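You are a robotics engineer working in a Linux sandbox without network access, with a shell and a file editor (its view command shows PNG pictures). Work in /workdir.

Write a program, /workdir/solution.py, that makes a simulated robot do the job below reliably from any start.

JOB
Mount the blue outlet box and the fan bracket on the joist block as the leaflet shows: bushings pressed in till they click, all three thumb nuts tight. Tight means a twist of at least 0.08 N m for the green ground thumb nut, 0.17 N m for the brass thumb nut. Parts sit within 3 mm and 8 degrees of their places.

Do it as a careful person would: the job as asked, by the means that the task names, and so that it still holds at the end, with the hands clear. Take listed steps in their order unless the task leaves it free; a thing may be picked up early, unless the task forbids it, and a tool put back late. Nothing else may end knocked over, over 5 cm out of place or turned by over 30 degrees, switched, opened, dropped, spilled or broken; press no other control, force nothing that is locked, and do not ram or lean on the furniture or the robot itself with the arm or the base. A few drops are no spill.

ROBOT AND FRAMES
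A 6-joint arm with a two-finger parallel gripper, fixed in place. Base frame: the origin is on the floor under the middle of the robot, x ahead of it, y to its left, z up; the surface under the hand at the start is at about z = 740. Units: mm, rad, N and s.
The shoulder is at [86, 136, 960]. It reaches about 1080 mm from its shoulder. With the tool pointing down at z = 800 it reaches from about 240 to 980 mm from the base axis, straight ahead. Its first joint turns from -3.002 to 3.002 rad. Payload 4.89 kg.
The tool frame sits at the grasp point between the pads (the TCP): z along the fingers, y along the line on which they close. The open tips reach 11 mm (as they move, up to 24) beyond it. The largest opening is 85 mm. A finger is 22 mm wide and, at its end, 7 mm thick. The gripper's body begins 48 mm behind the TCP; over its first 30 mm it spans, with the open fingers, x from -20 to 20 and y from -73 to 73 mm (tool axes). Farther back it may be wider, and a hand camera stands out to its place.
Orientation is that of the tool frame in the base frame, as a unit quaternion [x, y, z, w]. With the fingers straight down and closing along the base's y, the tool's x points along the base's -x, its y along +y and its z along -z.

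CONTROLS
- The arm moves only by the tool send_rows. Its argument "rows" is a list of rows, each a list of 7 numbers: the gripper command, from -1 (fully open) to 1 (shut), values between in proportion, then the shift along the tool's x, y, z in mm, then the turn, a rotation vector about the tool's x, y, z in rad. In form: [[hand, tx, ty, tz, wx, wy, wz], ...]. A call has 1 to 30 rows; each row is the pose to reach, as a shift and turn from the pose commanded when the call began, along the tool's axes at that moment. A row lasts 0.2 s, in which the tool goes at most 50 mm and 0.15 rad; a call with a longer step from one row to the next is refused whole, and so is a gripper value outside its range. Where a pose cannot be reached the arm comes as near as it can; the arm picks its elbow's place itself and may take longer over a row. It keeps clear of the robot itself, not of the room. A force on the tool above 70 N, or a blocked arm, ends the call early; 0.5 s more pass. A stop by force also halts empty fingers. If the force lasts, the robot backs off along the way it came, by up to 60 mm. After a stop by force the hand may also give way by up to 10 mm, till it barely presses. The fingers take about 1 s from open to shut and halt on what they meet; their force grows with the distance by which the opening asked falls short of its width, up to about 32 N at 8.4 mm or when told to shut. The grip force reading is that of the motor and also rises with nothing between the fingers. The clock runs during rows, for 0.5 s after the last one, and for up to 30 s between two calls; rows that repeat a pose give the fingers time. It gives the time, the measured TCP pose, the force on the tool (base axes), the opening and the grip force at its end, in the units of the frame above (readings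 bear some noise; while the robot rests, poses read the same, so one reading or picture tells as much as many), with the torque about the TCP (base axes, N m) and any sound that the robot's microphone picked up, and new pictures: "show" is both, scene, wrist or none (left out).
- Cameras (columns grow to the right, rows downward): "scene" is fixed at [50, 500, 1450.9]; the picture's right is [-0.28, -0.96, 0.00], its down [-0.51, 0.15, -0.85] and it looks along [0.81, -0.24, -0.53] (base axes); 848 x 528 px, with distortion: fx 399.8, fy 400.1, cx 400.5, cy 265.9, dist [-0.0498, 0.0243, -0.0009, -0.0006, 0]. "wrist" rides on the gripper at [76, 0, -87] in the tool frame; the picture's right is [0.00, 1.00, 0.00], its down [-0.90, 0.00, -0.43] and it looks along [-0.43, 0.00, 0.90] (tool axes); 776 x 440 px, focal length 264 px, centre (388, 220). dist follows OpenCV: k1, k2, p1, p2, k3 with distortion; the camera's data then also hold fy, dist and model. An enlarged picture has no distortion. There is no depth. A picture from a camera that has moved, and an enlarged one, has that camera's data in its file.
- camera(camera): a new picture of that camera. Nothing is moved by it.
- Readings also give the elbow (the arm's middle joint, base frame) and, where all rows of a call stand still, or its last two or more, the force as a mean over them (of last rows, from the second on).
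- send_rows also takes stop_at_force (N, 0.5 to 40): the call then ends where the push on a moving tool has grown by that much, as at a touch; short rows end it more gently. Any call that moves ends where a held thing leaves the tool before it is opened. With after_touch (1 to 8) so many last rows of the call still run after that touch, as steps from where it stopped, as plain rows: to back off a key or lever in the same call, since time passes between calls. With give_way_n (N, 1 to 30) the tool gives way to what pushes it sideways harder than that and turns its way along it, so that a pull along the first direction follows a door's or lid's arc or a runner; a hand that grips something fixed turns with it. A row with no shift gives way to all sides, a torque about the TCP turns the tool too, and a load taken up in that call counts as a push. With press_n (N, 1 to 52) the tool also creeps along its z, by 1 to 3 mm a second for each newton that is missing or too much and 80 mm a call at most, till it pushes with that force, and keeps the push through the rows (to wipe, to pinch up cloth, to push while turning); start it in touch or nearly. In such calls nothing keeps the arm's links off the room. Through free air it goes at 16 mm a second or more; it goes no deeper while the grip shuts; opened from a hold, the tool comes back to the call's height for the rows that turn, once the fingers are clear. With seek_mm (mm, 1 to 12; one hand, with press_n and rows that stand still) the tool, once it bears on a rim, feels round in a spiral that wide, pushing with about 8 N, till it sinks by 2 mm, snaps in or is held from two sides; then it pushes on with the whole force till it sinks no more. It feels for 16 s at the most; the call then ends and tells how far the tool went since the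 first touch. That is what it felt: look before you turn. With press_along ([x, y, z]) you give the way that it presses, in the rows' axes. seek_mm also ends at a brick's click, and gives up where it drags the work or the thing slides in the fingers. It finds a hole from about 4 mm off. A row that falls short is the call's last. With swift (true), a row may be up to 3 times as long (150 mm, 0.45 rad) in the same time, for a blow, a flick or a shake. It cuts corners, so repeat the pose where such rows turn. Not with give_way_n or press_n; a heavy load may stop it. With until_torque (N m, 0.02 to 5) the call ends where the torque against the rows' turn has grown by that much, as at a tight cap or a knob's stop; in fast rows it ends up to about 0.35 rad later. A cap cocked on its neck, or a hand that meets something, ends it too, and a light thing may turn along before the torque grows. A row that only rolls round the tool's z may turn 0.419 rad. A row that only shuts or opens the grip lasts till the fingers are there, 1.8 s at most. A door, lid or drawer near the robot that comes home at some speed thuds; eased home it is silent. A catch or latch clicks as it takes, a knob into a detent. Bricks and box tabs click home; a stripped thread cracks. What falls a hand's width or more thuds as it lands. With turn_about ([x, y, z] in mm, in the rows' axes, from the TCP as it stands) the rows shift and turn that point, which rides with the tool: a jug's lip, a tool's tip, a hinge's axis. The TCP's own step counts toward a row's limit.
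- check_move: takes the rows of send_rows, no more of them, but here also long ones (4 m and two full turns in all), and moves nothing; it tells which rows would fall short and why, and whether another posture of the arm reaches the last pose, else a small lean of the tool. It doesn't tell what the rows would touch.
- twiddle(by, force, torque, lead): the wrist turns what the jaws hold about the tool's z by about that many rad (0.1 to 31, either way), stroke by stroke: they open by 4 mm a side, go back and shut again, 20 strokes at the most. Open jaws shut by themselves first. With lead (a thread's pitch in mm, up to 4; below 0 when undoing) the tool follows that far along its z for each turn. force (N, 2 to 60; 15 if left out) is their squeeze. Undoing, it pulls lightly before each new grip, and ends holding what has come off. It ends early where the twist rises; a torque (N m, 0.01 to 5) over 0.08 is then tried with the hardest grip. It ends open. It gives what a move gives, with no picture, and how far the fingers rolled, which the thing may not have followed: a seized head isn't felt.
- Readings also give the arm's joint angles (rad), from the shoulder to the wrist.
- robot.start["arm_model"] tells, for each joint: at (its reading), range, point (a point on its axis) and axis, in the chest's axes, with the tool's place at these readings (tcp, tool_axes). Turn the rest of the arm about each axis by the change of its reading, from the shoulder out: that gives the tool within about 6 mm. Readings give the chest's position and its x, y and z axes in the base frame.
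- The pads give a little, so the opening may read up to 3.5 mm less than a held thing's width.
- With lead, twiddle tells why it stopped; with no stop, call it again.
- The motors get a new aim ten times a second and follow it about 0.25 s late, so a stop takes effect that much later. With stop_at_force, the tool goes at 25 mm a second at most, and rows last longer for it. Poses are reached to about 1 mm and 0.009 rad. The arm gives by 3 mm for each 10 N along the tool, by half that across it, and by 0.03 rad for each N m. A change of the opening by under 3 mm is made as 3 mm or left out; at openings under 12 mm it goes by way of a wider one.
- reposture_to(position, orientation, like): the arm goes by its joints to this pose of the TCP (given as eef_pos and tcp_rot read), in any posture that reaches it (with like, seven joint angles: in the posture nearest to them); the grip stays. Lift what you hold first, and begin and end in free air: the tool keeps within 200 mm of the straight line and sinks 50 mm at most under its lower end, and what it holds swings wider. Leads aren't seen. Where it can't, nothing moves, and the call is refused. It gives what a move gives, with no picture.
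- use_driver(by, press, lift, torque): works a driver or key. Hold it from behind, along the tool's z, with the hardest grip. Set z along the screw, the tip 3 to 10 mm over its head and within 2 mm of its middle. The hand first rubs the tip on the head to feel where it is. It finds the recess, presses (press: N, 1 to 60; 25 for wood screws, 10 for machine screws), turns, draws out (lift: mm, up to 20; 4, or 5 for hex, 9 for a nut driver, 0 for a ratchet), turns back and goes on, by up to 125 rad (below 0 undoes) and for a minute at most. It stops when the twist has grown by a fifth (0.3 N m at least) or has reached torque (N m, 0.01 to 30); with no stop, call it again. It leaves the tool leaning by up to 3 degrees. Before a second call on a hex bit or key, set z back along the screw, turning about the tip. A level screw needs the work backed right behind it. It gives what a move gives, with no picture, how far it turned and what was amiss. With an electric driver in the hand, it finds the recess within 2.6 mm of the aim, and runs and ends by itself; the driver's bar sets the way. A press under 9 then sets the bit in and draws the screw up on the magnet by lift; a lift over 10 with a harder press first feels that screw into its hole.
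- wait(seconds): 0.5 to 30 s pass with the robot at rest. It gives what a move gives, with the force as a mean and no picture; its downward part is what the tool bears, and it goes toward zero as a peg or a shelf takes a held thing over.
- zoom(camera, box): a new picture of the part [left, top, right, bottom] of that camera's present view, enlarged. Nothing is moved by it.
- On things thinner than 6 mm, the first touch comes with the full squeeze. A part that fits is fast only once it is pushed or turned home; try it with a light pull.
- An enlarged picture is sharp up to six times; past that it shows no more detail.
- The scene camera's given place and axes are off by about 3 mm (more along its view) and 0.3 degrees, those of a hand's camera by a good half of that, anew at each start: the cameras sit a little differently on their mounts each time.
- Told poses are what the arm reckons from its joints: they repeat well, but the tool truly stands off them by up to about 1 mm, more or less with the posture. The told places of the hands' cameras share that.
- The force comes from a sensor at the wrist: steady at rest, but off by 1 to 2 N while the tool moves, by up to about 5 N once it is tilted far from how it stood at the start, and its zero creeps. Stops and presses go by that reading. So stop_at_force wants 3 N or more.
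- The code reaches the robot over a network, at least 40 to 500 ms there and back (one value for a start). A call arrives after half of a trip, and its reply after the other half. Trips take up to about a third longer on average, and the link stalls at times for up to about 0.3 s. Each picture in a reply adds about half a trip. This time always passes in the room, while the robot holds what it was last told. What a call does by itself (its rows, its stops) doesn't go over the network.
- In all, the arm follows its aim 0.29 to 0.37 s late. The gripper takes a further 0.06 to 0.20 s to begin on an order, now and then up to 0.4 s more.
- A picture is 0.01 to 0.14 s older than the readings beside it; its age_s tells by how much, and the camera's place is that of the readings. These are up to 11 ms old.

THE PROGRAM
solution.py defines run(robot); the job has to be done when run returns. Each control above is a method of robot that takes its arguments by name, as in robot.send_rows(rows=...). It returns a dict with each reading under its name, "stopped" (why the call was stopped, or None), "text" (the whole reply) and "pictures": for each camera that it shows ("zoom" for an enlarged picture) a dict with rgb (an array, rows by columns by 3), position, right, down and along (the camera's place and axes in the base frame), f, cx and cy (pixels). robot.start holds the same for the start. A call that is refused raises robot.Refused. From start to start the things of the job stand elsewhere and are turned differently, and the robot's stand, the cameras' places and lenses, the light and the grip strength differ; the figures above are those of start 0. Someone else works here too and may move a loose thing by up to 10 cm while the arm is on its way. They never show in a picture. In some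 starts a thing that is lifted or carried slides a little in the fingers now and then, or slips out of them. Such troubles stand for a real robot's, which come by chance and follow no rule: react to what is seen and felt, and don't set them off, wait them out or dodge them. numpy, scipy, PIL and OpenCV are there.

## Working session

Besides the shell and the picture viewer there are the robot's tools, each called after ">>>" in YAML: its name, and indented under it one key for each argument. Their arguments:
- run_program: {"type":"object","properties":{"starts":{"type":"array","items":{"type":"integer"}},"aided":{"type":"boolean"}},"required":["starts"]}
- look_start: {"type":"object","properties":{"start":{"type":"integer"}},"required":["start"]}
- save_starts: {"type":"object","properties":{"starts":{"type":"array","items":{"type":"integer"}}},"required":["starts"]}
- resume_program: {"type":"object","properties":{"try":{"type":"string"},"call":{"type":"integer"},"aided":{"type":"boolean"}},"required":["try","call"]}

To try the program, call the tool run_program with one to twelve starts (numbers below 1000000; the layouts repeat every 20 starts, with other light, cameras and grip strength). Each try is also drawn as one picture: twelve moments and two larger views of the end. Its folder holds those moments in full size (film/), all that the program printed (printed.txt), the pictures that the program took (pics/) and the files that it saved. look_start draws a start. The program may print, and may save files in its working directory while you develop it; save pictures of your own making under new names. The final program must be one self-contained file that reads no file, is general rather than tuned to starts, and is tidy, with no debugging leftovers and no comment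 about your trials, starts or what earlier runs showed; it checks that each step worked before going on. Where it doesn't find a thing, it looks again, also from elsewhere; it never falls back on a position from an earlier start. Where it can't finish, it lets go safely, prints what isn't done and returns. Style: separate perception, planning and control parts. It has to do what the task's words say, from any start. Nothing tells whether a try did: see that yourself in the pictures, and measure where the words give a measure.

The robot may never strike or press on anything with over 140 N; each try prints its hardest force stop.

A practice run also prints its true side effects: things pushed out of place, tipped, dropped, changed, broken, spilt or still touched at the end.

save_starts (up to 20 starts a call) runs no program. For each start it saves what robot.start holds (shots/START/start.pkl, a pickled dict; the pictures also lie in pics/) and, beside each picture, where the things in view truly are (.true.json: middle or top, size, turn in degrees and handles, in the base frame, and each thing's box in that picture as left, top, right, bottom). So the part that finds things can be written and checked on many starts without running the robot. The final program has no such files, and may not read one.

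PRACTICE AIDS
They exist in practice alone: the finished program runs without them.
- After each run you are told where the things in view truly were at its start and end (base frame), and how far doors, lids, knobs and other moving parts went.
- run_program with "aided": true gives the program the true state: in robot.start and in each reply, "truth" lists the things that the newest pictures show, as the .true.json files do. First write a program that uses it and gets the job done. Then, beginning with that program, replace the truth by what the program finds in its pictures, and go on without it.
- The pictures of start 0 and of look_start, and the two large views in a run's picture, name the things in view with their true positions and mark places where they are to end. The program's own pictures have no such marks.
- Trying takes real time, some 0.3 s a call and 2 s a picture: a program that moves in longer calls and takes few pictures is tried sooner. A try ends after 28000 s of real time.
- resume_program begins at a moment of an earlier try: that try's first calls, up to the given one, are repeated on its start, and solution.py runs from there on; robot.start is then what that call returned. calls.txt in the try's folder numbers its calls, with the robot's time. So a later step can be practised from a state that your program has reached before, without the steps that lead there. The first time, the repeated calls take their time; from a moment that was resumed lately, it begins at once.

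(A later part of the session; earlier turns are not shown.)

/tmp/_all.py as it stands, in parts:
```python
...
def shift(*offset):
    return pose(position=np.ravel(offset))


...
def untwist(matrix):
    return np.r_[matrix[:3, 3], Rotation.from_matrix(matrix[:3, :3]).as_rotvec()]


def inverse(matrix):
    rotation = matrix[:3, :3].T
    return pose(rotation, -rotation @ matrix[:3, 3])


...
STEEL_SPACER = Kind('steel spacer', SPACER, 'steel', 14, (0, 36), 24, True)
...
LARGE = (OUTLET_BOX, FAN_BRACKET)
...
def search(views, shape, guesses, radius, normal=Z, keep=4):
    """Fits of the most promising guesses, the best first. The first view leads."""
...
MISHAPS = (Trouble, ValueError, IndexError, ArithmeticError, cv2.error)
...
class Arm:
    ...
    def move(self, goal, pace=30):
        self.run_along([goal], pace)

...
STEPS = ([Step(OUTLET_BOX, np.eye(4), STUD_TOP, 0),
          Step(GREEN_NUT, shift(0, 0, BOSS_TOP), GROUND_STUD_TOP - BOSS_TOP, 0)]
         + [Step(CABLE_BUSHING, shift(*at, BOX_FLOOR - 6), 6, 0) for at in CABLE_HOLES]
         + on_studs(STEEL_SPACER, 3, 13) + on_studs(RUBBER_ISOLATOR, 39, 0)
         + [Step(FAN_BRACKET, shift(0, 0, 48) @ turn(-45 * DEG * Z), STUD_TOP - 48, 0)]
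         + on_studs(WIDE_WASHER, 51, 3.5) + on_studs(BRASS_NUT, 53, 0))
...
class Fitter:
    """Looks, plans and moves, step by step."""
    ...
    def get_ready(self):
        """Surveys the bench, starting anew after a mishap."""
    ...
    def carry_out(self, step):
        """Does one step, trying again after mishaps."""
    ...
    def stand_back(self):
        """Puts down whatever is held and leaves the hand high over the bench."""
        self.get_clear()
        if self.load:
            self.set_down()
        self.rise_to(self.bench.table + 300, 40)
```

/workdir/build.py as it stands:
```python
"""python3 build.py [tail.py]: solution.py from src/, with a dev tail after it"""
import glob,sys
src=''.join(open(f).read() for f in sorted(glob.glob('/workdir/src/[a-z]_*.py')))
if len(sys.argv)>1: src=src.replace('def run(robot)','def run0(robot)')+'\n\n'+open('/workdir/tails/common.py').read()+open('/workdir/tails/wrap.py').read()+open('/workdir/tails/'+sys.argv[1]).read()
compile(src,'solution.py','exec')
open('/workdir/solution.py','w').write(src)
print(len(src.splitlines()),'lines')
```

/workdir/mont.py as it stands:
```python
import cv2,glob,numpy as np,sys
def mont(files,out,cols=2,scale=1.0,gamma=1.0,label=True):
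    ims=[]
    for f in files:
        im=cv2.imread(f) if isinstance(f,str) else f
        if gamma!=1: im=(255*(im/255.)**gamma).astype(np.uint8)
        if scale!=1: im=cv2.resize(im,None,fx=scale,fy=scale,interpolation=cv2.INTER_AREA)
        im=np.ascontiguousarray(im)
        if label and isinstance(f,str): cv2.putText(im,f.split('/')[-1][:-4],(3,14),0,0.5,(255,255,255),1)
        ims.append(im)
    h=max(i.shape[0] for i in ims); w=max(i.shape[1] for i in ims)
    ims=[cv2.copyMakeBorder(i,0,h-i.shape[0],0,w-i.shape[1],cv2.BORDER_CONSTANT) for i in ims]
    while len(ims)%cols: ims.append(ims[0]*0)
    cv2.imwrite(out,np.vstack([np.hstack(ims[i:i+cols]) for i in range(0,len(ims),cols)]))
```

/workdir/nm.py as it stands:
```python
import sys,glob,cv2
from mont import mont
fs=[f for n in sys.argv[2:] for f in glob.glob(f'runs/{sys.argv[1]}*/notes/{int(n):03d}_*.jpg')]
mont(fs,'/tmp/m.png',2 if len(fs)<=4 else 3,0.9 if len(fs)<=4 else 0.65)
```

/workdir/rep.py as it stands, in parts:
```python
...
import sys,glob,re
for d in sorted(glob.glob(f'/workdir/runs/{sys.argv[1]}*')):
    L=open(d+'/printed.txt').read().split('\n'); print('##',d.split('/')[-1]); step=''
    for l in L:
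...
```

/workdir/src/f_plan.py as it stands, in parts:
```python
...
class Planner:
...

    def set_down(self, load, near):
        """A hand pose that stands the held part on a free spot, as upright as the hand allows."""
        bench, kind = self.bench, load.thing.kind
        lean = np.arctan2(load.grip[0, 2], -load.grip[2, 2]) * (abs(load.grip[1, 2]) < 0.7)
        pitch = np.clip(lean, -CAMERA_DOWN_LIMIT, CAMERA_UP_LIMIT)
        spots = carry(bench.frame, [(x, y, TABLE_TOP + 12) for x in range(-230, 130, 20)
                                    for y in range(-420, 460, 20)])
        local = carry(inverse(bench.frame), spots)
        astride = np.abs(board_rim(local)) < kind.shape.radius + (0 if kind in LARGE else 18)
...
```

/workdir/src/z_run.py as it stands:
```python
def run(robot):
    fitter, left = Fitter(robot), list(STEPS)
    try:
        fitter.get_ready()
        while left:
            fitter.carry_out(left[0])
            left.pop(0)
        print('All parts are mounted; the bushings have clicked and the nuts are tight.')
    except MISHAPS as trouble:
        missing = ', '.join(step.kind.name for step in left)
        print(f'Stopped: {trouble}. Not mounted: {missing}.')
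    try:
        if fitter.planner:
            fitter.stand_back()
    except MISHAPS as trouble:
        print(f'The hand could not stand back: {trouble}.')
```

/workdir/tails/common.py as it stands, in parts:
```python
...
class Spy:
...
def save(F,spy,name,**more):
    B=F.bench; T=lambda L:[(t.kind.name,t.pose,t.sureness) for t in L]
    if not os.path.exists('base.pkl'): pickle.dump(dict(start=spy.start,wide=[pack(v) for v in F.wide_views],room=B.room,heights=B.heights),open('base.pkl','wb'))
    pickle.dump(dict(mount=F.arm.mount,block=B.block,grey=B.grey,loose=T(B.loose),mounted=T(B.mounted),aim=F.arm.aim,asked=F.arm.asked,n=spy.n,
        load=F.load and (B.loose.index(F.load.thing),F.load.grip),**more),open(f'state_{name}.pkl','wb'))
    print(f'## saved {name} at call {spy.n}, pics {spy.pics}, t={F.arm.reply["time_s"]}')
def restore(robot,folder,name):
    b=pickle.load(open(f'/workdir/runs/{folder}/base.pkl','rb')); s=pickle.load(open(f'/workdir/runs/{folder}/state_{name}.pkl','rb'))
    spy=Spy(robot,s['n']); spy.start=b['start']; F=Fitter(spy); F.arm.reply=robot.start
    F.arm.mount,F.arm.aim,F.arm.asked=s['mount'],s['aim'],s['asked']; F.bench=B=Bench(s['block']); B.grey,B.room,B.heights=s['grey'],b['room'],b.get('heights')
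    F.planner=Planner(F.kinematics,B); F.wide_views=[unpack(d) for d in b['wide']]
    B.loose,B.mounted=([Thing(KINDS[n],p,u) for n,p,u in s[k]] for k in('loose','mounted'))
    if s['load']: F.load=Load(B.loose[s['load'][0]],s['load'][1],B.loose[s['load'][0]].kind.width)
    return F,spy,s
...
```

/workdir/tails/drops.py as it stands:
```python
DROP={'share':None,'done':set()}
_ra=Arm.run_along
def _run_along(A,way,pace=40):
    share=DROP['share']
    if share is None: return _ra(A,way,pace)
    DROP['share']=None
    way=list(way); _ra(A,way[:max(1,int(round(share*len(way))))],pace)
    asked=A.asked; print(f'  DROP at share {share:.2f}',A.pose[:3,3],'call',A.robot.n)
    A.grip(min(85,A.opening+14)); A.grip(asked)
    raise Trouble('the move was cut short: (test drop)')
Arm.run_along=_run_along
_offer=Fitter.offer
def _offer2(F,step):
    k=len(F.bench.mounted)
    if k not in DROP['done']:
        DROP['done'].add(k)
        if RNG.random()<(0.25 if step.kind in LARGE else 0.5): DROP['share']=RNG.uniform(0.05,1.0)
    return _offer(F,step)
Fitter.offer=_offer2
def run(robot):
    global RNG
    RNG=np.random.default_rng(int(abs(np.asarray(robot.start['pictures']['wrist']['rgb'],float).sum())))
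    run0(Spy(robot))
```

```bash
cd /workdir && python3 - <<'E'
s=open('tails/drops.py').read()
s=s[:s.index('_offer=Fitter.offer')]+'''_offer=Fitter.offer
def _offer2(F,step):
    k=id(step); n=DROP.setdefault(k,0); DROP[k]+=1
    if n<2 and RNG.random()<(0.4*(n==0) if step.kind in LARGE else 0.85 if n==0 else 0.3): DROP['share']=RNG.uniform(0.05,1.0)
    return _offer(F,step)
Fitter.offer=_offer2
def run(robot):
    global RNG
    RNG=np.random.default_rng(int(abs(np.asarray(robot.start['pictures']['wrist']['rgb'],float).sum())))
    F=Fitter(Spy(robot)); F.get_ready()
    for step in STEPS:
        try: F.carry_out(step)
        except MISHAPS as e:
            print('Stopped:',e); save(F,F.arm.robot,f'fail{STEPS.index(step) if False else len(F.bench.mounted)}')
            if step.kind in LARGE+(STEEL_SPACER,): break
            F.stand_back(); F.placed=None
    F.stand_back()
    print('\\n'*3+'END'+' '*1500)
'''
open('tails/drops.py','w').write(s)
E
python3 build.py drops.py
```

```text
2381 lines
```

>>> run_program:
  starts: [134,135,136,138]

```text
start 134: the program ran to its end; ended at 3805 s after 1177 calls; force stops 0; side effects: none; picture: runs/040_start134/film.png
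truly, at the start (base frame, mm): blue outlet box middle [624.0, -16.0, 768.0], turned -175.0 degrees; steel spacer middle [506.0, 182.0, 758.0], turned 75.0 degrees; rubber isolator middle [440.0, -264.0, 744.0], turned -11.0 degrees; wide washer middle [578.0, -470.0, 759.0], turned -90.0 degrees; steel spacer middle [437.0, -204.0, 758.0], turned 83.0 degrees; rubber isolator middle [460.0, -479.0, 753.0], turned 85.0 degrees; wide washer middle [518.0, -470.0, 759.0], turned -90.0 degrees; ball seat bracket middle [685.0, -512.0, 774.0], turned 171.0 degrees; green ground thumb nut middle [560.0, 99.0, 756.0], turned 116.0 degrees; cable bushing middle [679.0, 116.0, 758.0], turned -103.0 degrees; brass thumb nut middle [578.0, -535.0, 756.0], turned 90.0 degrees; cable bushing middle [471.0, 80.0, 758.0], turned 63.0 degrees; brass thumb nut middle [518.0, -535.0, 756.0], turned 90.0 degrees; joist block middle [548.0, -240.0, 803.0], turned -90.0 degrees
truly, at the end (base frame, mm): blue outlet box middle [548.0, -240.0, 814.0], turned 91.0 degrees; wide washer middle [578.0, -470.0, 759.0], turned -90.0 degrees; steel spacer middle [591.0, -283.0, 816.0], turned -173.0 degrees; wide washer middle [518.0, -470.0, 759.0], turned -90.0 degrees; ball seat bracket middle [547.0, -239.0, 864.0], turned -44.0 degrees; green ground thumb nut middle [548.0, -240.0, 810.0], turned -52.0 degrees; brass thumb nut middle [578.0, -535.0, 756.0], turned 90.0 degrees; brass thumb nut middle [518.0, -535.0, 756.0], turned 90.0 degrees
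 not get where it was sent.
  block [333, 334] [ 0.23 -0.08  0.  ] T0.0 Y0.0 sup 0.82 box [ 0.08 -0.18  0.36] T0.0 Y1.2
Trying again: the arm did not get where it was sent.
  block [335, 336] [-0.07  0.12  0.  ] T0.0 Y-0.0 sup 0.82 box [ 0.08 -0.16  0.31] T0.1 Y1.2
Trying again: the arm did not get where it was sent.
  block [337, 338] [-0.35 -0.12  0.  ] T0.0 Y-0.0 sup 0.81 box [-0.09 -0.01  0.57] T0.3 Y1.2
Trying again: the arm did not get where it was sent.
  block [339, 340] [ 0.31  0.16 -0.  ] T0.0 Y0.0 sup 0.82 box [ 0.18 -0.22  0.03] T0.1 Y1.2
Trying again: the arm did not get where it was sent.
  block [341, 342] [-0.13 -0.11  0.  ] T0.0 Y-0.0 sup 0.83 box [ 0.11 -0.1   0.41] T0.2 Y1.2
Trying again: the arm did not get where it was sent.
  block [343, 344] [0.15 0.29 0.  ] T0.0 Y-0.0 sup 0.82 box [ 0.09 -0.09  0.31] T0.2 Y1.2
Trying again: the arm did not get where it was sent.
Stopped: the fan bracket could not be mounted
## saved fail6 at call 1175, pics 480, t=3800.7



END

start 135: the program ran to its end; ended at 5925 s after 1720 calls; force stops 0; side effects: none; picture: runs/040_start135/film.png
truly, at the start (base frame, mm): blue outlet box middle [785.0, 181.0, 759.0], turned 147.0 degrees; steel spacer middle [436.0, -124.0, 758.0], turned -46.0 degrees; rubber isolator middle [481.0, -334.0, 753.0], turned -87.0 degrees; wide washer middle [578.0, -370.0, 759.0], turned -90.0 degrees; steel spacer middle [663.0, 18.0, 767.0], turned -55.0 degrees; rubber isolator middle [698.0, -258.0, 751.0], turned 124.0 degrees; wide washer middle [518.0, -370.0, 759.0], turned -90.0 degrees; ball seat bracket middle [725.0, -424.0, 771.0], turned 169.0 degrees; green ground thumb nut middle [619.0, 26.0, 756.0], turned -49.0 degrees; cable bushing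 middle [436.0, 212.0, 754.0], turned 90.0 degrees; brass thumb nut middle [578.0, -435.0, 756.0], turned 90.0 degrees; cable bushing middle [560.0, 100.0, 758.0], turned -77.0 degrees; brass thumb nut middle [518.0, -435.0, 756.0], turned 90.0 degrees; joist block middle [548.0, -140.0, 803.0], turned -90.0 degrees; grey kit board middle [573.0, -140.0, 751.0], turned -90.0 degrees; outlet box leaflet middle [833.0, -143.0, 873.0], turned -89.0 degrees
truly, at the end (base frame, mm): blue outlet box middle [550.0, -141.0, 814.0], turned 89.0 degrees; steel spacer middle [591.0, -185.0, 816.0], turned -110.0 degrees; wide washer middle [578.0, -370.0, 759.0], turned -90.0 degrees; wide washer middle [518.0, -370.0, 759.0], turned -90.0 degrees; ball seat bracket middle [548.0, -142.0, 864.0], turned -46.0 degrees; green ground thumb nut middle [550.0, -141.0, 810.0], turned -99.0 degrees; cable bushing middle [578.0, -113.0, 801.0], turned 64.0 degrees; brass thumb nut middle [578.0, -435.0, 756.0], turned 90.0 degrees; cable bushing middle [537.0, -97.0, 810.0], turned 4.0 degrees; brass thumb nut middle [518.0, -435.0, 756.0], turned 90.0 degrees
  772.5] [ 540.66 -663.07  778.46] T103.7 Y-86.1 sure 0.11 hover 1.3 guesses [0, 104]
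  cand fan bracket [ 165. -481.  775.] T92 0.41
  inspect [469, 470] fan bracket [ 166.3 -467.5  773.2] [ 191.35 -467.54  773.24] T90.0 Y89.9 sure 0.06 hover -3.1 guesses [90, 91]
  inspect [471, 472] fan bracket [ 174.1 -464.7  780.4] [ 198.65 -464.74  775.61] T79.1 Y-89.2 sure 0.06 hover 0.2 guesses [79, 96]
  inspect [473, 474] fan bracket [ 148.9 -481.9  769. ] [ 173.03 -481.98  775.32] T104.7 Y90.1 sure 0.05 hover -2.6 guesses [105, 83]
  cand fan bracket [ 547. -532.  776.] T100 0.33
  inspect [475, 476] fan bracket [ 557.  -525.1  779.7] [ 557.07 -500.14  779.96] T90.5 Y179.8 sure 0.05 hover -0.2 guesses [14, 91]
  cand fan bracket [ 149. -279.  767.] T175 0.33
  inspect [477, 478] fan bracket [ 136.1 -276.9  766.6] [ 135.5  -277.35  791.6 ] T178.3 Y-81.7 sure 0.01 hover 0.7 guesses [162, 178]
Stopped: the fan bracket is nowhere to be seen
## saved fail6 at call 1718, pics 743, t=5912.1



END

start 136: the program ran to its end; ended at 4312 s after 1367 calls; force stops 0; side effects: none; picture: runs/040_start136/film.png
truly, at the start (base frame, mm): blue outlet box middle [618.0, -28.0, 768.0], turned -90.0 degrees; steel spacer middle [461.0, 49.0, 767.0], turned 112.0 degrees; rubber isolator middle [661.0, -288.0, 753.0], turned -83.0 degrees; steel spacer middle [469.0, -67.0, 767.0], turned -34.0 degrees; rubber isolator middle [480.0, -467.0, 753.0], turned -104.0 degrees; ball seat bracket middle [693.0, -539.0, 774.0], turned 9.0 degrees; green ground thumb nut middle [682.0, 61.0, 756.0], turned 156.0 degrees; cable bushing middle [788.0, 71.0, 749.0], turned 168.0 degrees; brass thumb nut middle [578.0, -535.0, 756.0], turned 90.0 degrees; cable bushing middle [650.0, 157.0, 749.0], turned -15.0 degrees; brass thumb nut middle [518.0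, -535.0, 756.0], turned 90.0 degrees; joist block middle [548.0, -240.0, 803.0], turned -90.0 degrees; teal t-shirt middle [430.0, 430.0, 762.0], its own corners (two of the hem, then the upper outer ends) [[379.0, 407.0, 743.0], [434.0, 436.0, 742.0], [462.0, 368.0, 741.0], [386.0, 545.0, 741.0]], the middle of its top edge [475.0, 465.0, 742.0], 22% lying open; grey kit board middle [573.0, -240.0, 751.0], turned -90.0 degrees
truly, at the end (base frame, mm): blue outlet box middle [549.0, -238.0, 814.0], turned -90.0 degrees; rubber isolator middle [358.0, -300.0, 744.0], turned 178.0 degrees; ball seat bracket middle [545.0, -239.0, 864.0], turned -45.0 degrees; brass thumb nut middle [578.0, -535.0, 756.0], turned 90.0 degrees; cable bushing middle [521.0, -266.0, 801.0], turned -69.0 degrees; brass thumb nut middle [518.0, -535.0, 756.0], turned 90.0 degrees
s [68, 85]
Trying again: the arm did not get where it was sent.
  block [344, 345] [-0.09  0.06  0.  ] T0.0 Y-0.0 sup 0.84 box [0.47 1.32 0.28] T0.2 Y-180.0
  inspect [346, 347] fan bracket [ 180.6 -144.2  777.7] [ 203.72 -144.27  768.28] T67.8 Y88.5 sure 0.00 hover -5.1 guesses [68, 85]
Trying again: the arm did not get where it was sent.
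  block [348, 349] [-0.05 -0.03 -0.  ] T0.0 Y0.0 sup 0.83 box [0.59 1.26 0.02] T0.1 Y-179.9
  inspect [350, 351] fan bracket [ 181.3 -146.5  778.4] [ 204.38 -146.55  768.89] T67.7 Y-93.3 sure 0.00 hover -5.1 guesses [68, 85]
Trying again: the arm did not get where it was sent.
  block [352, 353] [-0.01 -0.02  0.  ] T0.0 Y-0.0 sup 0.83 box [0.38 1.32 0.36] T0.3 Y-180.0
  inspect [354, 355] fan bracket [ 181.1 -143.2  778. ] [ 204.2  -143.2   768.54] T67.7 Y-90.7 sure 0.00 hover -4.4 guesses [68, 85]
Trying again: the arm did not get where it was sent.
Stopped: the fan bracket could not be mounted
## saved fail5 at call 1365, pics 573, t=4308.2



END

start 138: the program crashed; ended at 1374 s after 418 calls; force stops 0; side effects: ob bush is still touched; picture: runs/040_start138/film.png
truly, at the start (base frame, mm): blue outlet box middle [686.0, -29.0, 768.0], turned 99.0 degrees; steel spacer middle [581.0, -7.0, 767.0], turned 5.0 degrees; rubber isolator middle [582.0, -471.0, 753.0], turned 150.0 degrees; wide washer middle [628.0, -520.0, 759.0], turned -90.0 degrees; steel spacer middle [798.0, 51.0, 758.0], turned -102.0 degrees; rubber isolator middle [526.0, -662.0, 750.0], turned -177.0 degrees; wide washer middle [568.0, -520.0, 759.0], turned -90.0 degrees; ball seat bracket middle [701.0, -525.0, 774.0], turned -90.0 degrees; green ground thumb nut middle [812.0, -26.0, 748.0], turned -118.0 degrees; cable bushing middle [664.0, 103.0, 749.0], turned -85.0 degrees; brass thumb nut middle [628.0, -585.0, 756.0], turned 90.0 degrees; cable bushing middle [518.0, -51.0, 758.0], turned -85.0 degrees; brass thumb nut middle [568.0, -585.0, 756.0], turned 90.0 degrees; joist block middle [598.0, -290.0, 803.0], turned -90.0 degrees; grey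 kit board middle [623.0, -290.0, 751.0], turned -90.0 degrees; outlet box leaflet middle [902.0, -285.0, 873.0], turned -92.0 degrees
truly, at the end (base frame, mm): blue outlet box middle [600.0, -291.0, 814.0], turned 91.0 degrees; steel spacer middle [582.0, -7.0, 767.0], turned 5.0 degrees; rubber isolator middle [583.0, -471.0, 753.0], turned 150.0 degrees; wide washer middle [629.0, -520.0, 759.0], turned -90.0 degrees; rubber isolator middle [526.0, -662.0, 750.0], turned -177.0 degrees; wide washer middle [569.0, -520.0, 759.0], turned -90.0 degrees; ball seat bracket middle [702.0, -525.0, 774.0], turned -90.0 degrees; green ground thumb nut middle [600.0, -291.0, 810.0], turned 152.0 degrees; cable bushing middle [641.0, -284.0, 807.0], turned 130.0 degrees; brass thumb nut middle [629.0, -585.0, 756.0], turned 90.0 degrees; cable bushing middle [627.0, -261.0, 841.0], turned -30.0 degrees; brass thumb nut middle [569.0, -585.0, 756.0], turned 90.0 degrees; joist block middle [600.0, -291.0, 803.0], turned -90.0 degrees; grey kit board middle [624.0, -290.0, 751.0], turned -90.0 degrees; outlet box leaflet middle [902.0, -285.0, 873.0], turned -92.0 degrees
8]
Trying again: the arm did not get where it was sent.
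Trying again: the arm did not get where it was sent.
  held 105 [ 0.13 -0.02 34.01] was [ 0.09 -0.03 34.04] rot [-0.05  0.28  0.  ] sup 0.57 free [ 0.64 -0.04 34.13] [-0.19  2.43 -2.86] open 27.8
  drift 106 [ 0.84  0.11 -0.  ] sup 0.58
  height 13.45 lateral [ 0.42 -0.44]
   [413] send_rows {'stop_at_force': 6} 11 p [627.2, -262.1, 840.0] F [-0.6, 0.4, 3.5] T [-0.01, 0.03, -0.03] o 27.8 38.7 stopped in row 4: the force on the tool changed by as much as was asked; the commanded pose now lies on the ro
  height 13.85 lateral [ 0.61 -0.58]
  height 12.95 lateral [ 0.75 -0.72]
   [416] send_rows {'stop_at_force': 6} 10 p [628.8, -262.9, 840.0] F [-1.2, 1.5, 4.7] T [-0.09, -0.02, -0.03] o 27.8 38.8 stopped in row 4: the force on the tool changed by as much as was asked; the commanded pose now lies on the ro
  height 13.85 lateral [ 2.16 -1.77]
Trying again: the arm did not get where it was sent.
Stopped: the cable bushing could not be mounted
## saved fail2 at call 417, pics 145, t=1371.6
Traceback (most recent call last):
  File "solution.py", line 2375, in run
    try: F.carry_out(step)
         ~~~~~~~~~~~^^^^^^
  File "solution.py", line 2333, in new
    out=old(F,*a,**k)
  File "solution.py", line 2208, in carry_out
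    raise Trouble(f'the {step.kind.name} could not be mounted')
<run_path>.Trouble: the cable bushing could not be mounted

During handling of the above exception, another exception occurred:

Traceback (most recent call last):
  File "solution.py", line 2379, in run
    F.stand_back(); F.placed=None
    ~~~~~~~~~~~~^^
  File "solution.py", line 2212, in stand_back
    self.get_clear()
    ~~~~~~~~~~~~~~^^
  File "solution.py", line 2164, in get_clear
    self.rise_to(arm.aim[2, 3] + 40, 12)
    ~~~~~~~~~~~~^^^^^^^^^^^^^^^^^^^^^^^^
  File "solution.py", line 2153, in rise_to
    self.arm.run_along(poses or [self.arm.aim], pace)
    ~~~~~~~~~~~~~~~~~~^^^^^^^^^^^^^^^^^^^^^^^^^^^^^^^
  File "solution.py", line 2357, in _run_along
    if share is None: return _ra(A,way,pace)
                             ~~~^^^^^^^^^^^^
  File "solution.py", line 1643, in run_along
    raise Trouble('the arm did not get where it was sent')
<run_path>.Trouble: the arm did not get where it was sent
```

```bash
cd /workdir; cat > rep2.py <<'E'
"""compact report: python3 rep2.py 040_start134"""
import sys,glob,re
for d in sorted(glob.glob(f'/workdir/runs/{sys.argv[1]}*')):
    print('##',d.split('/')[-1]); out=[]
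    for l in open(d+'/printed.txt').read().split('\n'):
        if l.startswith('====='): out.append('\n'+' '.join(l.split()[1:-2])+':')
        elif 'DROP' in l: out.append('DROP@'+l.split()[-1])
        elif l.startswith('Trying') and 'test drop' not in l: out.append('<'+l[14:52].strip()+'>')
        elif l.startswith(('Stopped','Looking','All parts')): out.append(l[:60])
        elif l.startswith('  set_down'): out.append('sd')
        elif l.startswith('  grasp'): out.append('g'+l.split()[2])
        elif re.match(r'  scan \d+ \(\)',l): out.append('SWEEP')
        elif l.startswith('  scan'): out.append('scan')
        elif l.startswith('  inspect'):
            m=re.search(r'inspect \[(\d+).*T([\d.]+) .*sure ([\d.]+)',l); out.append(f'i{float(m[2]):.0f}' if float(m[3])>0.42 else f'x{m[1]}')
        elif l.startswith('## saved step'): out.append('OK')
    s=' '.join(out); s=re.sub(r'(x\d+)( x\d+){2,} (x\d+)',r'\1..\3',s); s=re.sub(r'(<[^>]*>)( \1)+',r'\1*',s); print(s)
E
python3 rep2.py 040
```

```text
## 040_start134
SWEEP i0 i0 i0 i0 i0 i0 i0 i0 i0 i0 i0 i0 i0 
0 blue outlet box: i0 g0 DROP@115 i0 i0 g0 OK 
1 green ground thumb nut: i0 g0 <the move was cut short: stopped in row> x52 x56 scan i0 i0 g0 DROP@211 x65 x69 scan i90 i90 g84 sd i0 g0 OK 
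2 cable bushing: i0 g0 DROP@312 x90..x102 scan x104 x106 x108 scan x110 x112 x114 scan x116 x118 x120 i0 g0 OK 
3 cable bushing: SWEEP x131..x141 SWEEP x143..x157 SWEEP x159..x173 Stopped: the cable bushing is nowhere to be seen 
3 steel spacer: i0 g0 DROP@666 i0 i0 g0 DROP@695 i0 i0 g0 OK 
4 steel spacer: i0 g0 DROP@759 i0 i0 g0 DROP@789 i0 i0 g0 OK 
5 rubber isolator: i0 g0 DROP@845 i0 i0 g0 OK 
6 rubber isolator: i0 g0 DROP@904 i0 i0 <the hand cannot get at the rubber isol> i0 <the hand cannot get at the rubber isol> i0 <the hand cannot get at the rubber isol> i0 <the hand cannot get at the rubber isol> i0 <the hand cannot get at the rubber isol> i0 <the hand cannot get at the rubber isol> i0 <the hand cannot get at the rubber isol> i0 <the hand cannot get at the rubber isol> Stopped: the rubber isolator could not be mounted 
6 fan bracket: i0 g0 <the fan bracket does not sit right.> x301 scan x303..x321 scan x323..x329 <the arm did not get where it was sent.>* Stopped: the fan bracket could not be mounted
## 040_start135
SWEEP i0 i5 i0 i0 i0 i42 i0 i0 i91 i0 i0 i0 i0 
0 blue outlet box: i0 g0 DROP@117 i6 i6 g0 OK 
1 green ground thumb nut: i0 g0 DROP@172 i0 i0 g0 DROP@200 i0 i0 g0 OK 
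2 cable bushing: i88 g60 sd i0 g0 DROP@283 x82 x86 scan i180 i180 g144 sd i91 g66 sd i0 g0 OK 
3 cable bushing: i0 g0 DROP@392 x110 x114 scan x116..x122 scan scan SWEEP x124..x134 SWEEP x136..x150 SWEEP x152..x166 Stopped: the cable bushing is nowhere to be seen 
3 steel spacer: i0 g0 DROP@675 i0 i0 g0 OK 
4 steel spacer: i0 g0 DROP@735 i0 i0 g36 sd i0 g0 DROP@783 i0 i0 g0 OK 
5 rubber isolator: i0 g0 DROP@845 i0 i0 g0 OK 
6 rubber isolator: i40 g48 sd i0 g0 DROP@921 i0 i0 g0 DROP@950 i0 i0 g0 <the fingers met something at the rubbe> i0 g0 <the fingers met something at the rubbe> i0 g0 <the fingers met something at the rubbe> i0 g0 <the fingers met something at the rubbe> i0 g0 <the fingers met something at the rubbe> i0 g0 <the fingers met something at the rubbe> i0 g0 <the fingers met something at the rubbe> Stopped: the rubber isolator could not be mounted 
6 fan bracket: i5 g0 DROP@1090 i0 i0 g0 <the fan bracket does not sit right.> x305 scan x307..x323 scan x325..x343 scan x345..x351 i68 x355 x357 x359 scan x361..x371 scan x373..x385 scan x387..x399 SWEEP x401..x425 SWEEP x427..x441 <the arm did not get where it was sent.> SWEEP x445..x455 SWEEP x457..x465 SWEEP x467..x477 Stopped: the fan bracket is nowhere to be seen
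## 040_start136
SWEEP i0 i0 i0 i0 i0 i0 i0 i0 i0 i0 i0 i0 i0 
0 blue outlet box: i0 g0 OK 
1 green ground thumb nut: i0 g0 DROP@139 x43 x47 scan x49 scan scan SWEEP x51 x53 SWEEP x55 x57 SWEEP x59..x69 Stopped: the green ground thumb nut is nowhere to be seen 
1 cable bushing: i0 g0 <the cable bushing has moved.> x77 scan i0 i0 g0 DROP@383 x86 x90 scan x92 x94 scan scan x96 i0 g0 OK 
2 cable bushing: SWEEP x107..x119 SWEEP x121..x129 <the arm did not get where it was sent.>* Stopped: the cable bushing could not be mounted 
2 steel spacer: i0 g0 DROP@678 i0 i0 g0 DROP@707 i0 i0 g0 <the move was cut short: stopped in row> i0 g0 OK 
3 steel spacer: i0 g0 DROP@781 i0 i0 g0 OK 
4 rubber isolator: i0 g0 DROP@839 i0 i0 g0 OK 
5 rubber isolator: i0 g0 DROP@897 i13 i13 g0 <the fingers met something at the rubbe> i13 g0 <the fingers met something at the rubbe> i13 g12 <the fingers met something at the rubbe> i13 g36 <the fingers met something at the rubbe> i13 g36 <the fingers met something at the rubbe> i13 g12 <the fingers met something at the rubbe> i13 g6 <the rubber isolator does not go onto i> <the rubber isolator has turned in the> Stopped: the rubber isolator could not be mounted sd 
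5 fan bracket: i0 g0 <the fan bracket does not sit right.> x268 scan x270..x288 scan x290..x310 scan x312..x324 SWEEP x326 <the arm did not get where it was sent.> x330 <the arm did not get where it was sent.> x334 <the arm did not get where it was sent.> x338 <the arm did not get where it was sent.> x342 <the arm did not get where it was sent.> x346 <the arm did not get where it was sent.> x350 <the arm did not get where it was sent.> x354 <the arm did not get where it was sent.> Stopped: the fan bracket could not be mounted
## 040_start138
SWEEP i0 i0 i0 i0 i0 i90 i0 i0 i0 i0 i0 i0 i0 
0 blue outlet box: i0 g0 DROP@113 x34 x38 scan i0 i0 g0 OK 
1 green ground thumb nut: i0 g0 DROP@183 i0 i0 g0 OK 
2 cable bushing: i0 g0 DROP@256 i0 i0 g0 DROP@284 x83 x87 scan x89 scan scan i0 g0 <the arm did not get where it was sent.>* sd i0 g0 <the arm did not get where it was sent.>* Stopped: the cable bushing could not be mounted
```

```bash
cd /workdir && grep -H "held thing left" runs/0[1-4]*/printed.txt | grep "send_rows" | sed -E 's/F \[.*\] o/o/; s/; the commanded.*//; s/printed.txt:  //; s/runs.//' | cut -c1-170 | awk '{print}' | head -40; ls runs | grep -c start
```

```text
017_start49/ [147] send_rows {} 23 p [832.7, -184.1, 864.9] o 10.9 0.0 stopped in row 8: the held thing left the tool
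017_start49/ [535] send_rows {} 6 p [454.7, -503.8, 804.9] o 14.8 0.1 stopped in row 6: the held thing left the tool
026_start102/ [250] send_rows {} 9 p [518.7, -219.5, 848.8] o 13.3 0.1 stops so far: 1, the hardest at 70 N | stopped in row 5: the held thing left the tool
027_start120/ [497] send_rows {} 21 p [749.6, -506.4, 946.0] o 43.5 0.1 stopped in row 6: the held thing left the tool
030_start120/ [526] send_rows {} 6 p [793.0, -603.1, 807.2] o 43.2 0.0 stopped in row 6: the held thing left the tool
030_start120/ [543] send_rows {} 6 p [799.3, -613.5, 805.6] o 45.1 0.9 stopped in row 6: the held thing left the tool
030_start120/ [559] send_rows {} 6 p [800.9, -620.8, 804.9] o 41.3 8.7 stopped in row 6: the held thing left the tool
031_start120/ [645] send_rows {} 6 p [588.5, -435.2, 793.4] o 12.5 0.0 stops so far: 1, the hardest at 70 N | stopped in row 5: the held thing left the tool
035_start120/ [606] send_rows {} 6 p [587.3, -433.2, 796.0] o 11.5 0.0 stopped in row 5: the held thing left the tool
038_start132/ [477] send_rows {} 18 p [586.4, -554.0, 917.3] o 15.3 0.0 heard: thud | stopped in row 7: the held thing left the tool
038_start132/ [598] send_rows {} 6 p [375.3, -474.7, 792.8] o 14.8 0.1 stopped in row 6: the held thing left the tool
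038_start133/ [256] send_rows {} 22 p [739.2, -125.6, 935.7] o 5.4 0.0 heard: thud | stopped in row 10: the held thing left the tool
040_start134/ [172] send_rows {} 22 p [582.8, -43.7, 902.9] o 10.9 0.0 heard: thud | stopped in row 12: the held thing left the tool
040_start136/ [734] send_rows {} 6 p [470.8, -67.9, 822.2] o 4.8 0.0 stopped in row 6: the held thing left the tool
78
```

```bash
cd /workdir && python3 nm.py 040_start134 90 102 && cp /tmp/m.png /tmp/m1.png; ls runs/040_start134/notes | sed -n '86,104p' | tr '\n' ' ' | sed 's/\S*pkl//g'; echo; grep -A12 "DROP.*call 312" runs/040_start134/printed.txt | cut -c1-170; python3 - <<'E'
import glob
from mont import mont
fs=[glob.glob(f'runs/040_start{s}/notes/{n:03d}_*.jpg')[0] for s,n in ((134,88),(134,90),(135,108),(135,110),(136,41),(136,43),(136,84),(136,86),(138,83))]
mont(fs,'/tmp/m.png',3,0.6)
E
```

```text
 044_check_box.jpg  045_block.jpg  046_block.jpg  047_inspect_green.jpg  048_inspect_green.jpg  049_held_green.jpg  050_check_green.jpg  051_check_green.jpg  052_inspect_green.jpg  
  DROP at share 0.79 [ 608.9 -158.1  896.5] call 312
Trying again: the move was cut short: (test drop).
  check [88, 89] NONE sup 0.05 in block [27.   28.74 -2.96]
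  inspect [90, 91] cable bushing [ 609.4 -158.1  802.9] [ 609.39 -158.11  793.92] T0.0 Y1.3 sure 0.37 hover -0.8 guesses [0, 0]
  inspect [92, 93] cable bushing [ 609.3 -158.2  803.1] [ 609.34 -158.18  794.13] T0.0 Y4.4 sure 0.28 hover -0.6 guesses [0, 0]
  inspect [94, 95] cable bushing [ 609.5 -158.1  803. ] [ 609.52 -158.1   794.02] T0.0 Y6.1 sure 0.33 hover -0.7 guesses [0, 0]
  block [96, 97] [0.01 0.12 0.  ] T0.0 Y0.0 sup 0.83 box [-0.29  0.01  0.42] T0.3 Y1.6
  inspect [98, 99] cable bushing [ 609.2 -158.2  803.5] [ 609.15 -158.19  794.52] T0.0 Y2.3 sure 0.38 hover -0.2 guesses [0, 0]
  inspect [100, 101] cable bushing [ 609.1 -158.3  803.7] [ 609.15 -158.26  794.7 ] T0.0 Y0.4 sure 0.29 hover -0.1 guesses [0, 0]
  inspect [102, 103] cable bushing [ 609.1 -158.2  803.7] [ 609.13 -158.22  794.74] T0.0 Y-5.2 sure 0.32 hover -0.0 guesses [0, 0]
  scan 4 ([np.float64(60.53789753094361)], [np.float64(80.66124701649056)], np.float64(0.0)) {}
  inspect [104, 105] cable bushing [ 609.1 -158.2  803. ] [ 609.1  -158.16  794.05] T0.0 Y3.4 sure 0.36 hover -0.7 guesses [0, 0]
  inspect [106, 107] cable bushing [ 609.1 -158.1  803.5] [ 609.07 -158.13  794.47] T0.0 Y0.5 sure 0.28 hover -0.3 guesses [0, 0]
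```

View /tmp/m.png

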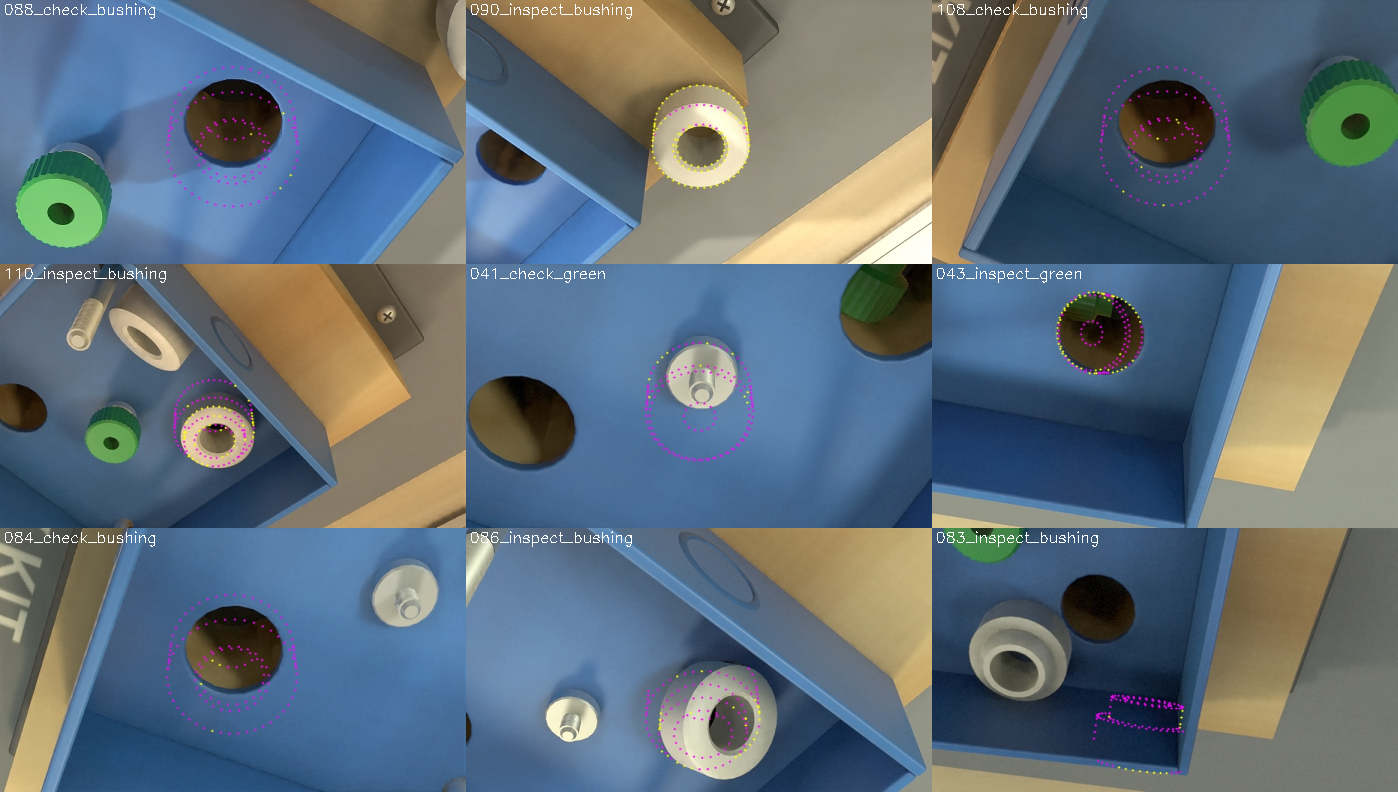

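```bash
cd /workdir && sed -n '/call 284/,$p' runs/040_start138/printed.txt | grep -v "^  block\|File\|^    " | cut -c1-150 | sed -n '8,34p'; tail -8 runs/040_start138/calls.txt; grep -A9 "DROP.*call 950" runs/040_start135/printed.txt | cut -c1-150 | tail -6;  python3 - <<'E'
import glob,re
from mont import mont
def after(s,call,k=0):
    t=open(f'runs/040_start{s}/printed.txt').read(); t=t[t.index(f'call {call}'):]; return int(re.findall(r'inspect \[(\d+)',t)[k])
fs=[glob.glob(f'runs/040_start{s}/notes/{after(s,c)+d:03d}_*.jpg')[0] for s,c in ((134,904),(135,950),(136,897)) for d in (0,)]
mont(fs,'/tmp/m.png',3,0.6)
E
```

```text
  scan 4 ([np.float64(35.41096084216963)], [np.float64(50.9859418576151)], np.float64(1.3962634015954636)) {}
  scan 5 ([np.float64(35.41096084216963)], [np.float64(50.9859418576151)], np.float64(-0.8726646259971648)) {}
  inspect [91, 92] cable bushing [518.1 -50.6 758. ] [518.12 -50.63 749.03] T0.0 Y-12.1 sure 0.76 hover -0.2 guesses [0, 0]
  grasp lean 0 tilt 0 facing -12 open 28.2+12 probe 0.0 at [518.12 -50.63 782.13]
  held 93 [ 0.13 -0.01 33.24] was [ 0.02 -0.   33.17] rot [-0.01 -0.03 -0.  ] sup 0.50 free [ 0.28  0.   33.02] [ 0.04 -0.02 -2.51] open 27.8
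  held 94 [ 0.17 -0.02 33.35] was [ 0.13 -0.01 33.24] rot [0.03 0.14 0.  ] sup 0.53 free [ 0.65 -0.02 33.6 ] [-0.05  2.63 -2.85] open 27.8
  drift 95 [ 0.18  0.19 -0.  ] sup 0.49
  height 13.94 lateral [ 0.41 -0.54]
   [348] send_rows {'stop_at_force': 6} 11 p [626.2, -261.1, 840.2] F [0.6, -0.2, 3.6] T [-0.1, 0.04, -0.02] o 27.8 39.0 stopped in row 4: the force o
  height 14.64 lateral [ 0.56 -0.58]
Trying again: the arm did not get where it was sent.
Trying again: the arm did not get where it was sent.
  held 96 [ 0.19 -0.01 33.39] was [ 0.17 -0.02 33.35] rot [-0.02  0.18 -0.  ] sup 0.54 free [ 0.64 -0.   33.62] [-0.05  2.49 -2.58] open 27.8
  drift 97 [ 0.59 -0.14 -0.  ] sup 0.58
  height 14.00 lateral [ 0.96 -0.85]
   [362] send_rows {'stop_at_force': 6} 11 p [626.7, -261.6, 840.0] F [0.9, 1.2, 3.1] T [-0.03, 0.02, -0.01] o 27.8 39.1 stopped in row 3: the force o
  height 14.40 lateral [ 0.97 -0.9 ]
Trying again: the arm did not get where it was sent.
Trying again: the arm did not get where it was sent.
  set_down 365
  set down done 369
  inspect [100, 101] cable bushing [468.9  30.9 749.3] [468.92  30.93 740.26] T0.0 Y-0.4 sure 0.58 hover 0.0 guesses [0, 0]
  grasp lean 0 tilt 0 facing 6 open 28.2+12 probe 0.0 at [468.92  30.93 773.36]
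  held 102 [ 0.04 -0.02 33.81] was [ 0.11  0.   33.34] rot [ 0.12  0.15 -0.  ] sup 0.51 free [-0.19 -0.03 34.14] [ 0.07  0.19 -0.27] open 27.8
  held 103 [ 0.09 -0.03 34.04] was [ 0.04 -0.02 33.81] rot [-0.    0.14  0.  ] sup 0.50 free [ 0.63 -0.07 34.14] [-0.28  2.58 -2.08] open 27.8
  drift 104 [0.16 0.33 0.  ] sup 0.51
  height 13.52 lateral [ 0.4  -0.28]
411 1361.4 s send_rows
412 1362.9 s send_rows
413 1364.5 s send_rows
414 1366.6 s send_rows
415 1368.0 s send_rows
416 1369.6 s send_rows
417 1371.6 s send_rows
418 1374.0 s send_rows
  block [255, 256] [-0.08  0.17  0.  ] T0.0 Y0.0 sup 0.87 box [-0.06  0.44  0.44] T0.2 Y1.1
  inspect [257, 258] rubber isolator [ 508.3 -124.5  802.9] [ 508.32 -124.47  798.4 ] T0.0 Y-0.8 sure 0.94 hover 0.2 guesses [0, 0]
  grasp lean 0 tilt 0 facing -27 open 22.0+10 probe 0.0 at [ 515.4  -128.15  824.43]
   [974] send_rows {'stop_at_force': 5} 20 p [515.8, -128.9, 832.4] F [-0.7, 0.9, -0.2] T [-0.15, -0.08, 0.0] o 32.3 0.1 stopped in row 18: the force 
Trying again: the fingers met something at the rubber isolator.
  block [259, 260] [-0.05 -0.12  0.  ] T0.0 Y-0.0 sup 0.87 box [0.81 0.96 0.17] T0.3 Y0.5
```

View /tmp/m.png

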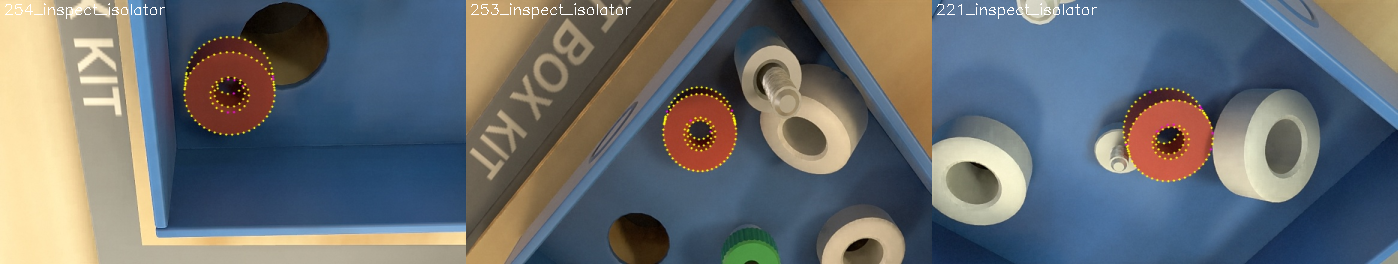

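```bash
cd /workdir && ls runs/040_start138 | tr '\n' ' '; sed -n '345,353p' runs/040_start138/calls.txt; grep "\[348\]\|\[416\]\|\[413\]" runs/040_start138/printed.txt | cut -c100-400; ls runs/040_start138/film | tail -3
```

```text
base.pkl calls.txt film film.png notes pics printed.txt scan1.pkl scan2.pkl scan3.pkl scan4.pkl scan5.pkl solution.py state_fail2.pkl state_step0.pkl state_step1.pkl state_survey.pkl 345 1224.0 s send_rows
346 1225.4 s send_rows
347 1226.9 s send_rows
348 1228.5 s send_rows
349 1230.5 s send_rows
350 1233.0 s send_rows
351 1235.5 s send_rows
352 1237.7 s send_rows
353 1238.1 s zoom
4, -0.02] o 27.8 39.0 stopped in row 4: the force on the tool changed by as much as was asked; the commanded pose now lies on the ro
03, -0.03] o 27.8 38.7 stopped in row 4: the force on the tool changed by as much as was asked; the commanded pose now lies on the ro
.02, -0.03] o 27.8 38.8 stopped in row 4: the force on the tool changed by as much as was asked; the commanded pose now lies on the ro
09_972s.png
10_1265s.png
11_1374s.png
```

```bash
cd /workdir && cat > tails/res.py <<'E'
def run(robot):
    F,spy,s=restore(robot,'040_start138','step1'); spy.n=348; A=F.arm; spy.loud=True
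    print(robot.start['text'][:900])
    A.aim=A.pose; A.asked=19.2
    start=shift(-0.7*Z)@A.aim
    for g in (shift(1.1,0,-3)@start, shift(0,0,40)@start, shift(0,0,80)@start):
        try: A.move(g,8)
        except Trouble as e: print(e)
        print('miss',untwist(inverse(g)@A.pose), A.reply['text'][-300:])
E
python3 build.py res.py
```

```text
2361 lines
```

>>> resume_program:
  try: "runs/040_start138"
  call: 348

```text
start 138: the program ran to its end; ended at 1240 s after 5 calls; force stops 0; side effects: ob bush is still touched; picture: runs/041_start138/film.png
truly, at the start (base frame, mm): blue outlet box middle [686.0, -29.0, 768.0], turned 99.0 degrees; steel spacer middle [581.0, -7.0, 767.0], turned 5.0 degrees; rubber isolator middle [582.0, -471.0, 753.0], turned 150.0 degrees; wide washer middle [628.0, -520.0, 759.0], turned -90.0 degrees; steel spacer middle [798.0, 51.0, 758.0], turned -102.0 degrees; rubber isolator middle [526.0, -662.0, 750.0], turned -177.0 degrees; wide washer middle [568.0, -520.0, 759.0], turned -90.0 degrees; ball seat bracket middle [701.0, -525.0, 774.0], turned -90.0 degrees; green ground thumb nut middle [812.0, -26.0, 748.0], turned -118.0 degrees; cable bushing middle [664.0, 103.0, 749.0], turned -85.0 degrees; brass thumb nut middle [628.0, -585.0, 756.0], turned 90.0 degrees; cable bushing middle [518.0, -51.0, 758.0], turned -85.0 degrees; brass thumb nut middle [568.0, -585.0, 756.0], turned 90.0 degrees; joist block middle [598.0, -290.0, 803.0], turned -90.0 degrees; grey kit board middle [623.0, -290.0, 751.0], turned -90.0 degrees; outlet box leaflet middle [902.0, -285.0, 873.0], turned -92.0 degrees
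truly, at the end (base frame, mm): blue outlet box middle [599.0, -290.0, 814.0], turned 92.0 degrees; steel spacer middle [581.0, -7.0, 767.0], turned 5.0 degrees; rubber isolator middle [582.0, -471.0, 753.0], turned 150.0 degrees; wide washer middle [628.0, -520.0, 759.0], turned -90.0 degrees; rubber isolator middle [526.0, -662.0, 750.0], turned -177.0 degrees; wide washer middle [568.0, -520.0, 759.0], turned -90.0 degrees; ball seat bracket middle [701.0, -525.0, 774.0], turned -90.0 degrees; green ground thumb nut middle [599.0, -290.0, 810.0], turned 152.0 degrees; cable bushing middle [640.0, -283.0, 807.0], turned 130.0 degrees; brass thumb nut middle [628.0, -585.0, 756.0], turned 90.0 degrees; cable bushing middle [626.0, -262.0, 895.0], turned -27.0 degrees; brass thumb nut middle [568.0, -585.0, 756.0], turned 90.0 degrees; joist block middle [599.0, -290.0, 803.0], turned -90.0 degrees; grey kit board middle [623.0, -290.0, 751.0], turned -90.0 degrees; outlet box leaflet middle [902.0, -285.0, 873.0], turned -92.0 degrees
time_s: 1228.5
eef_pos: [626.4, -261.0, 840.3]
tcp_rot: [-0.394, 0.919, -0.001, 0.0]
force: [0.6, -0.2, 3.6]
torque: [-0.1, 0.04, -0.02]
opening: 27.8
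finger_force: 39.3
joint angles: [-0.648, 0.508, 0.0, 1.754, 2.262, 1.573, -1.457]
elbow: [228.9, -118.9, 1331.0]
joints allow a turn about the tool's z of: [4.363, -1.571]
chest position: [-0.1, -0.2, 960.0]
chest axes: [[1.0, 0.0, 0.0001], [0.0, 1.0, 0.0], [-0.0001, 0.0, 1.0]]
stopped in row 4: the force on the tool changed by as much as was asked; the commanded pose now lies on the row's line, as far along as the tool got
   [349] send_rows {} 4 p [625.9, -260.2, 839.7] F [-2.0, 1.6, 11.3] T [-0.18, 0.02, -0.06] o 27.8 38.9 
   [350] send_rows {} 2 p [627.5, -260.9, 839.8] F [-5.1, 3.4, 18.3] T [-0.24, -0.04, -0.08] o 27.8 38.9 
miss [-0.07  0.06 -3.2   0.    0.    0.  ] ]
opening: 27.8
finger_force: 38.9
joint angles: [-0.644, 0.511, 0.0, 1.747, 2.26, 1.576, -1.452]
elbow: [230.1, -119.0, 1331.0]
joints allow a turn about the tool's z of: [4.363, -1.571]
chest position: [-0.4, 0.0, 960.0]
chest axes: [[1.0, 0.0, 0.0005], [0.0, 1.0, -0.0002], [-0.0005, 0.0002, 1.0]]
   [351] send_rows {} 9 p [627.1, -260.6, 875.1] F [0.3, 0.3, -0.6] T [-0.02, 0.01, -0.02] o 27.8 38.8 
   [352] send_rows {} 2 p [626.6, -261.6, 879.9] F [0.4, 0.5, -0.6] T [-0.06, 0.05, -0.04] o 27.8 39.7 
miss [ 0.3  -0.56 -0.3  -0.01  0.    0.  ]  0.05, -0.04]
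opening: 27.8
finger_force: 39.7
joint angles: [-0.648, 0.454, 0.0, 1.714, 2.162, 1.574, -1.456]
elbow: [213.0, -107.3, 1342.1]
joints allow a turn about the tool's z of: [4.363, -1.571]
chest position: [-0.0, -0.2, 960.0]
chest axes: [[1.0, 0.0, 0.0], [0.0, 1.0, 0.0], [0.0, 0.0, 1.0]]
   [353] send_rows {} 9 p [626.5, -261.6, 919.5] F [0.4, 0.4, -0.9] T [-0.04, 0.04, -0.03] o 27.8 39.3 
miss [ 0.37 -0.49  0.1  -0.01  0.    0.  ] 04, 0.04, -0.03]
opening: 27.8
finger_force: 39.3
joint angles: [-0.648, 0.403, 0.0, 1.67, 2.07, 1.574, -1.456]
elbow: [196.9, -94.9, 1350.9]
joints allow a turn about the tool's z of: [4.363, -1.571]
chest position: [-0.0, -0.2, 960.0]
chest axes: [[1.0, 0.0, 0.0], [0.0, 1.0, 0.0], [0.0, 0.0, 1.0]]
```

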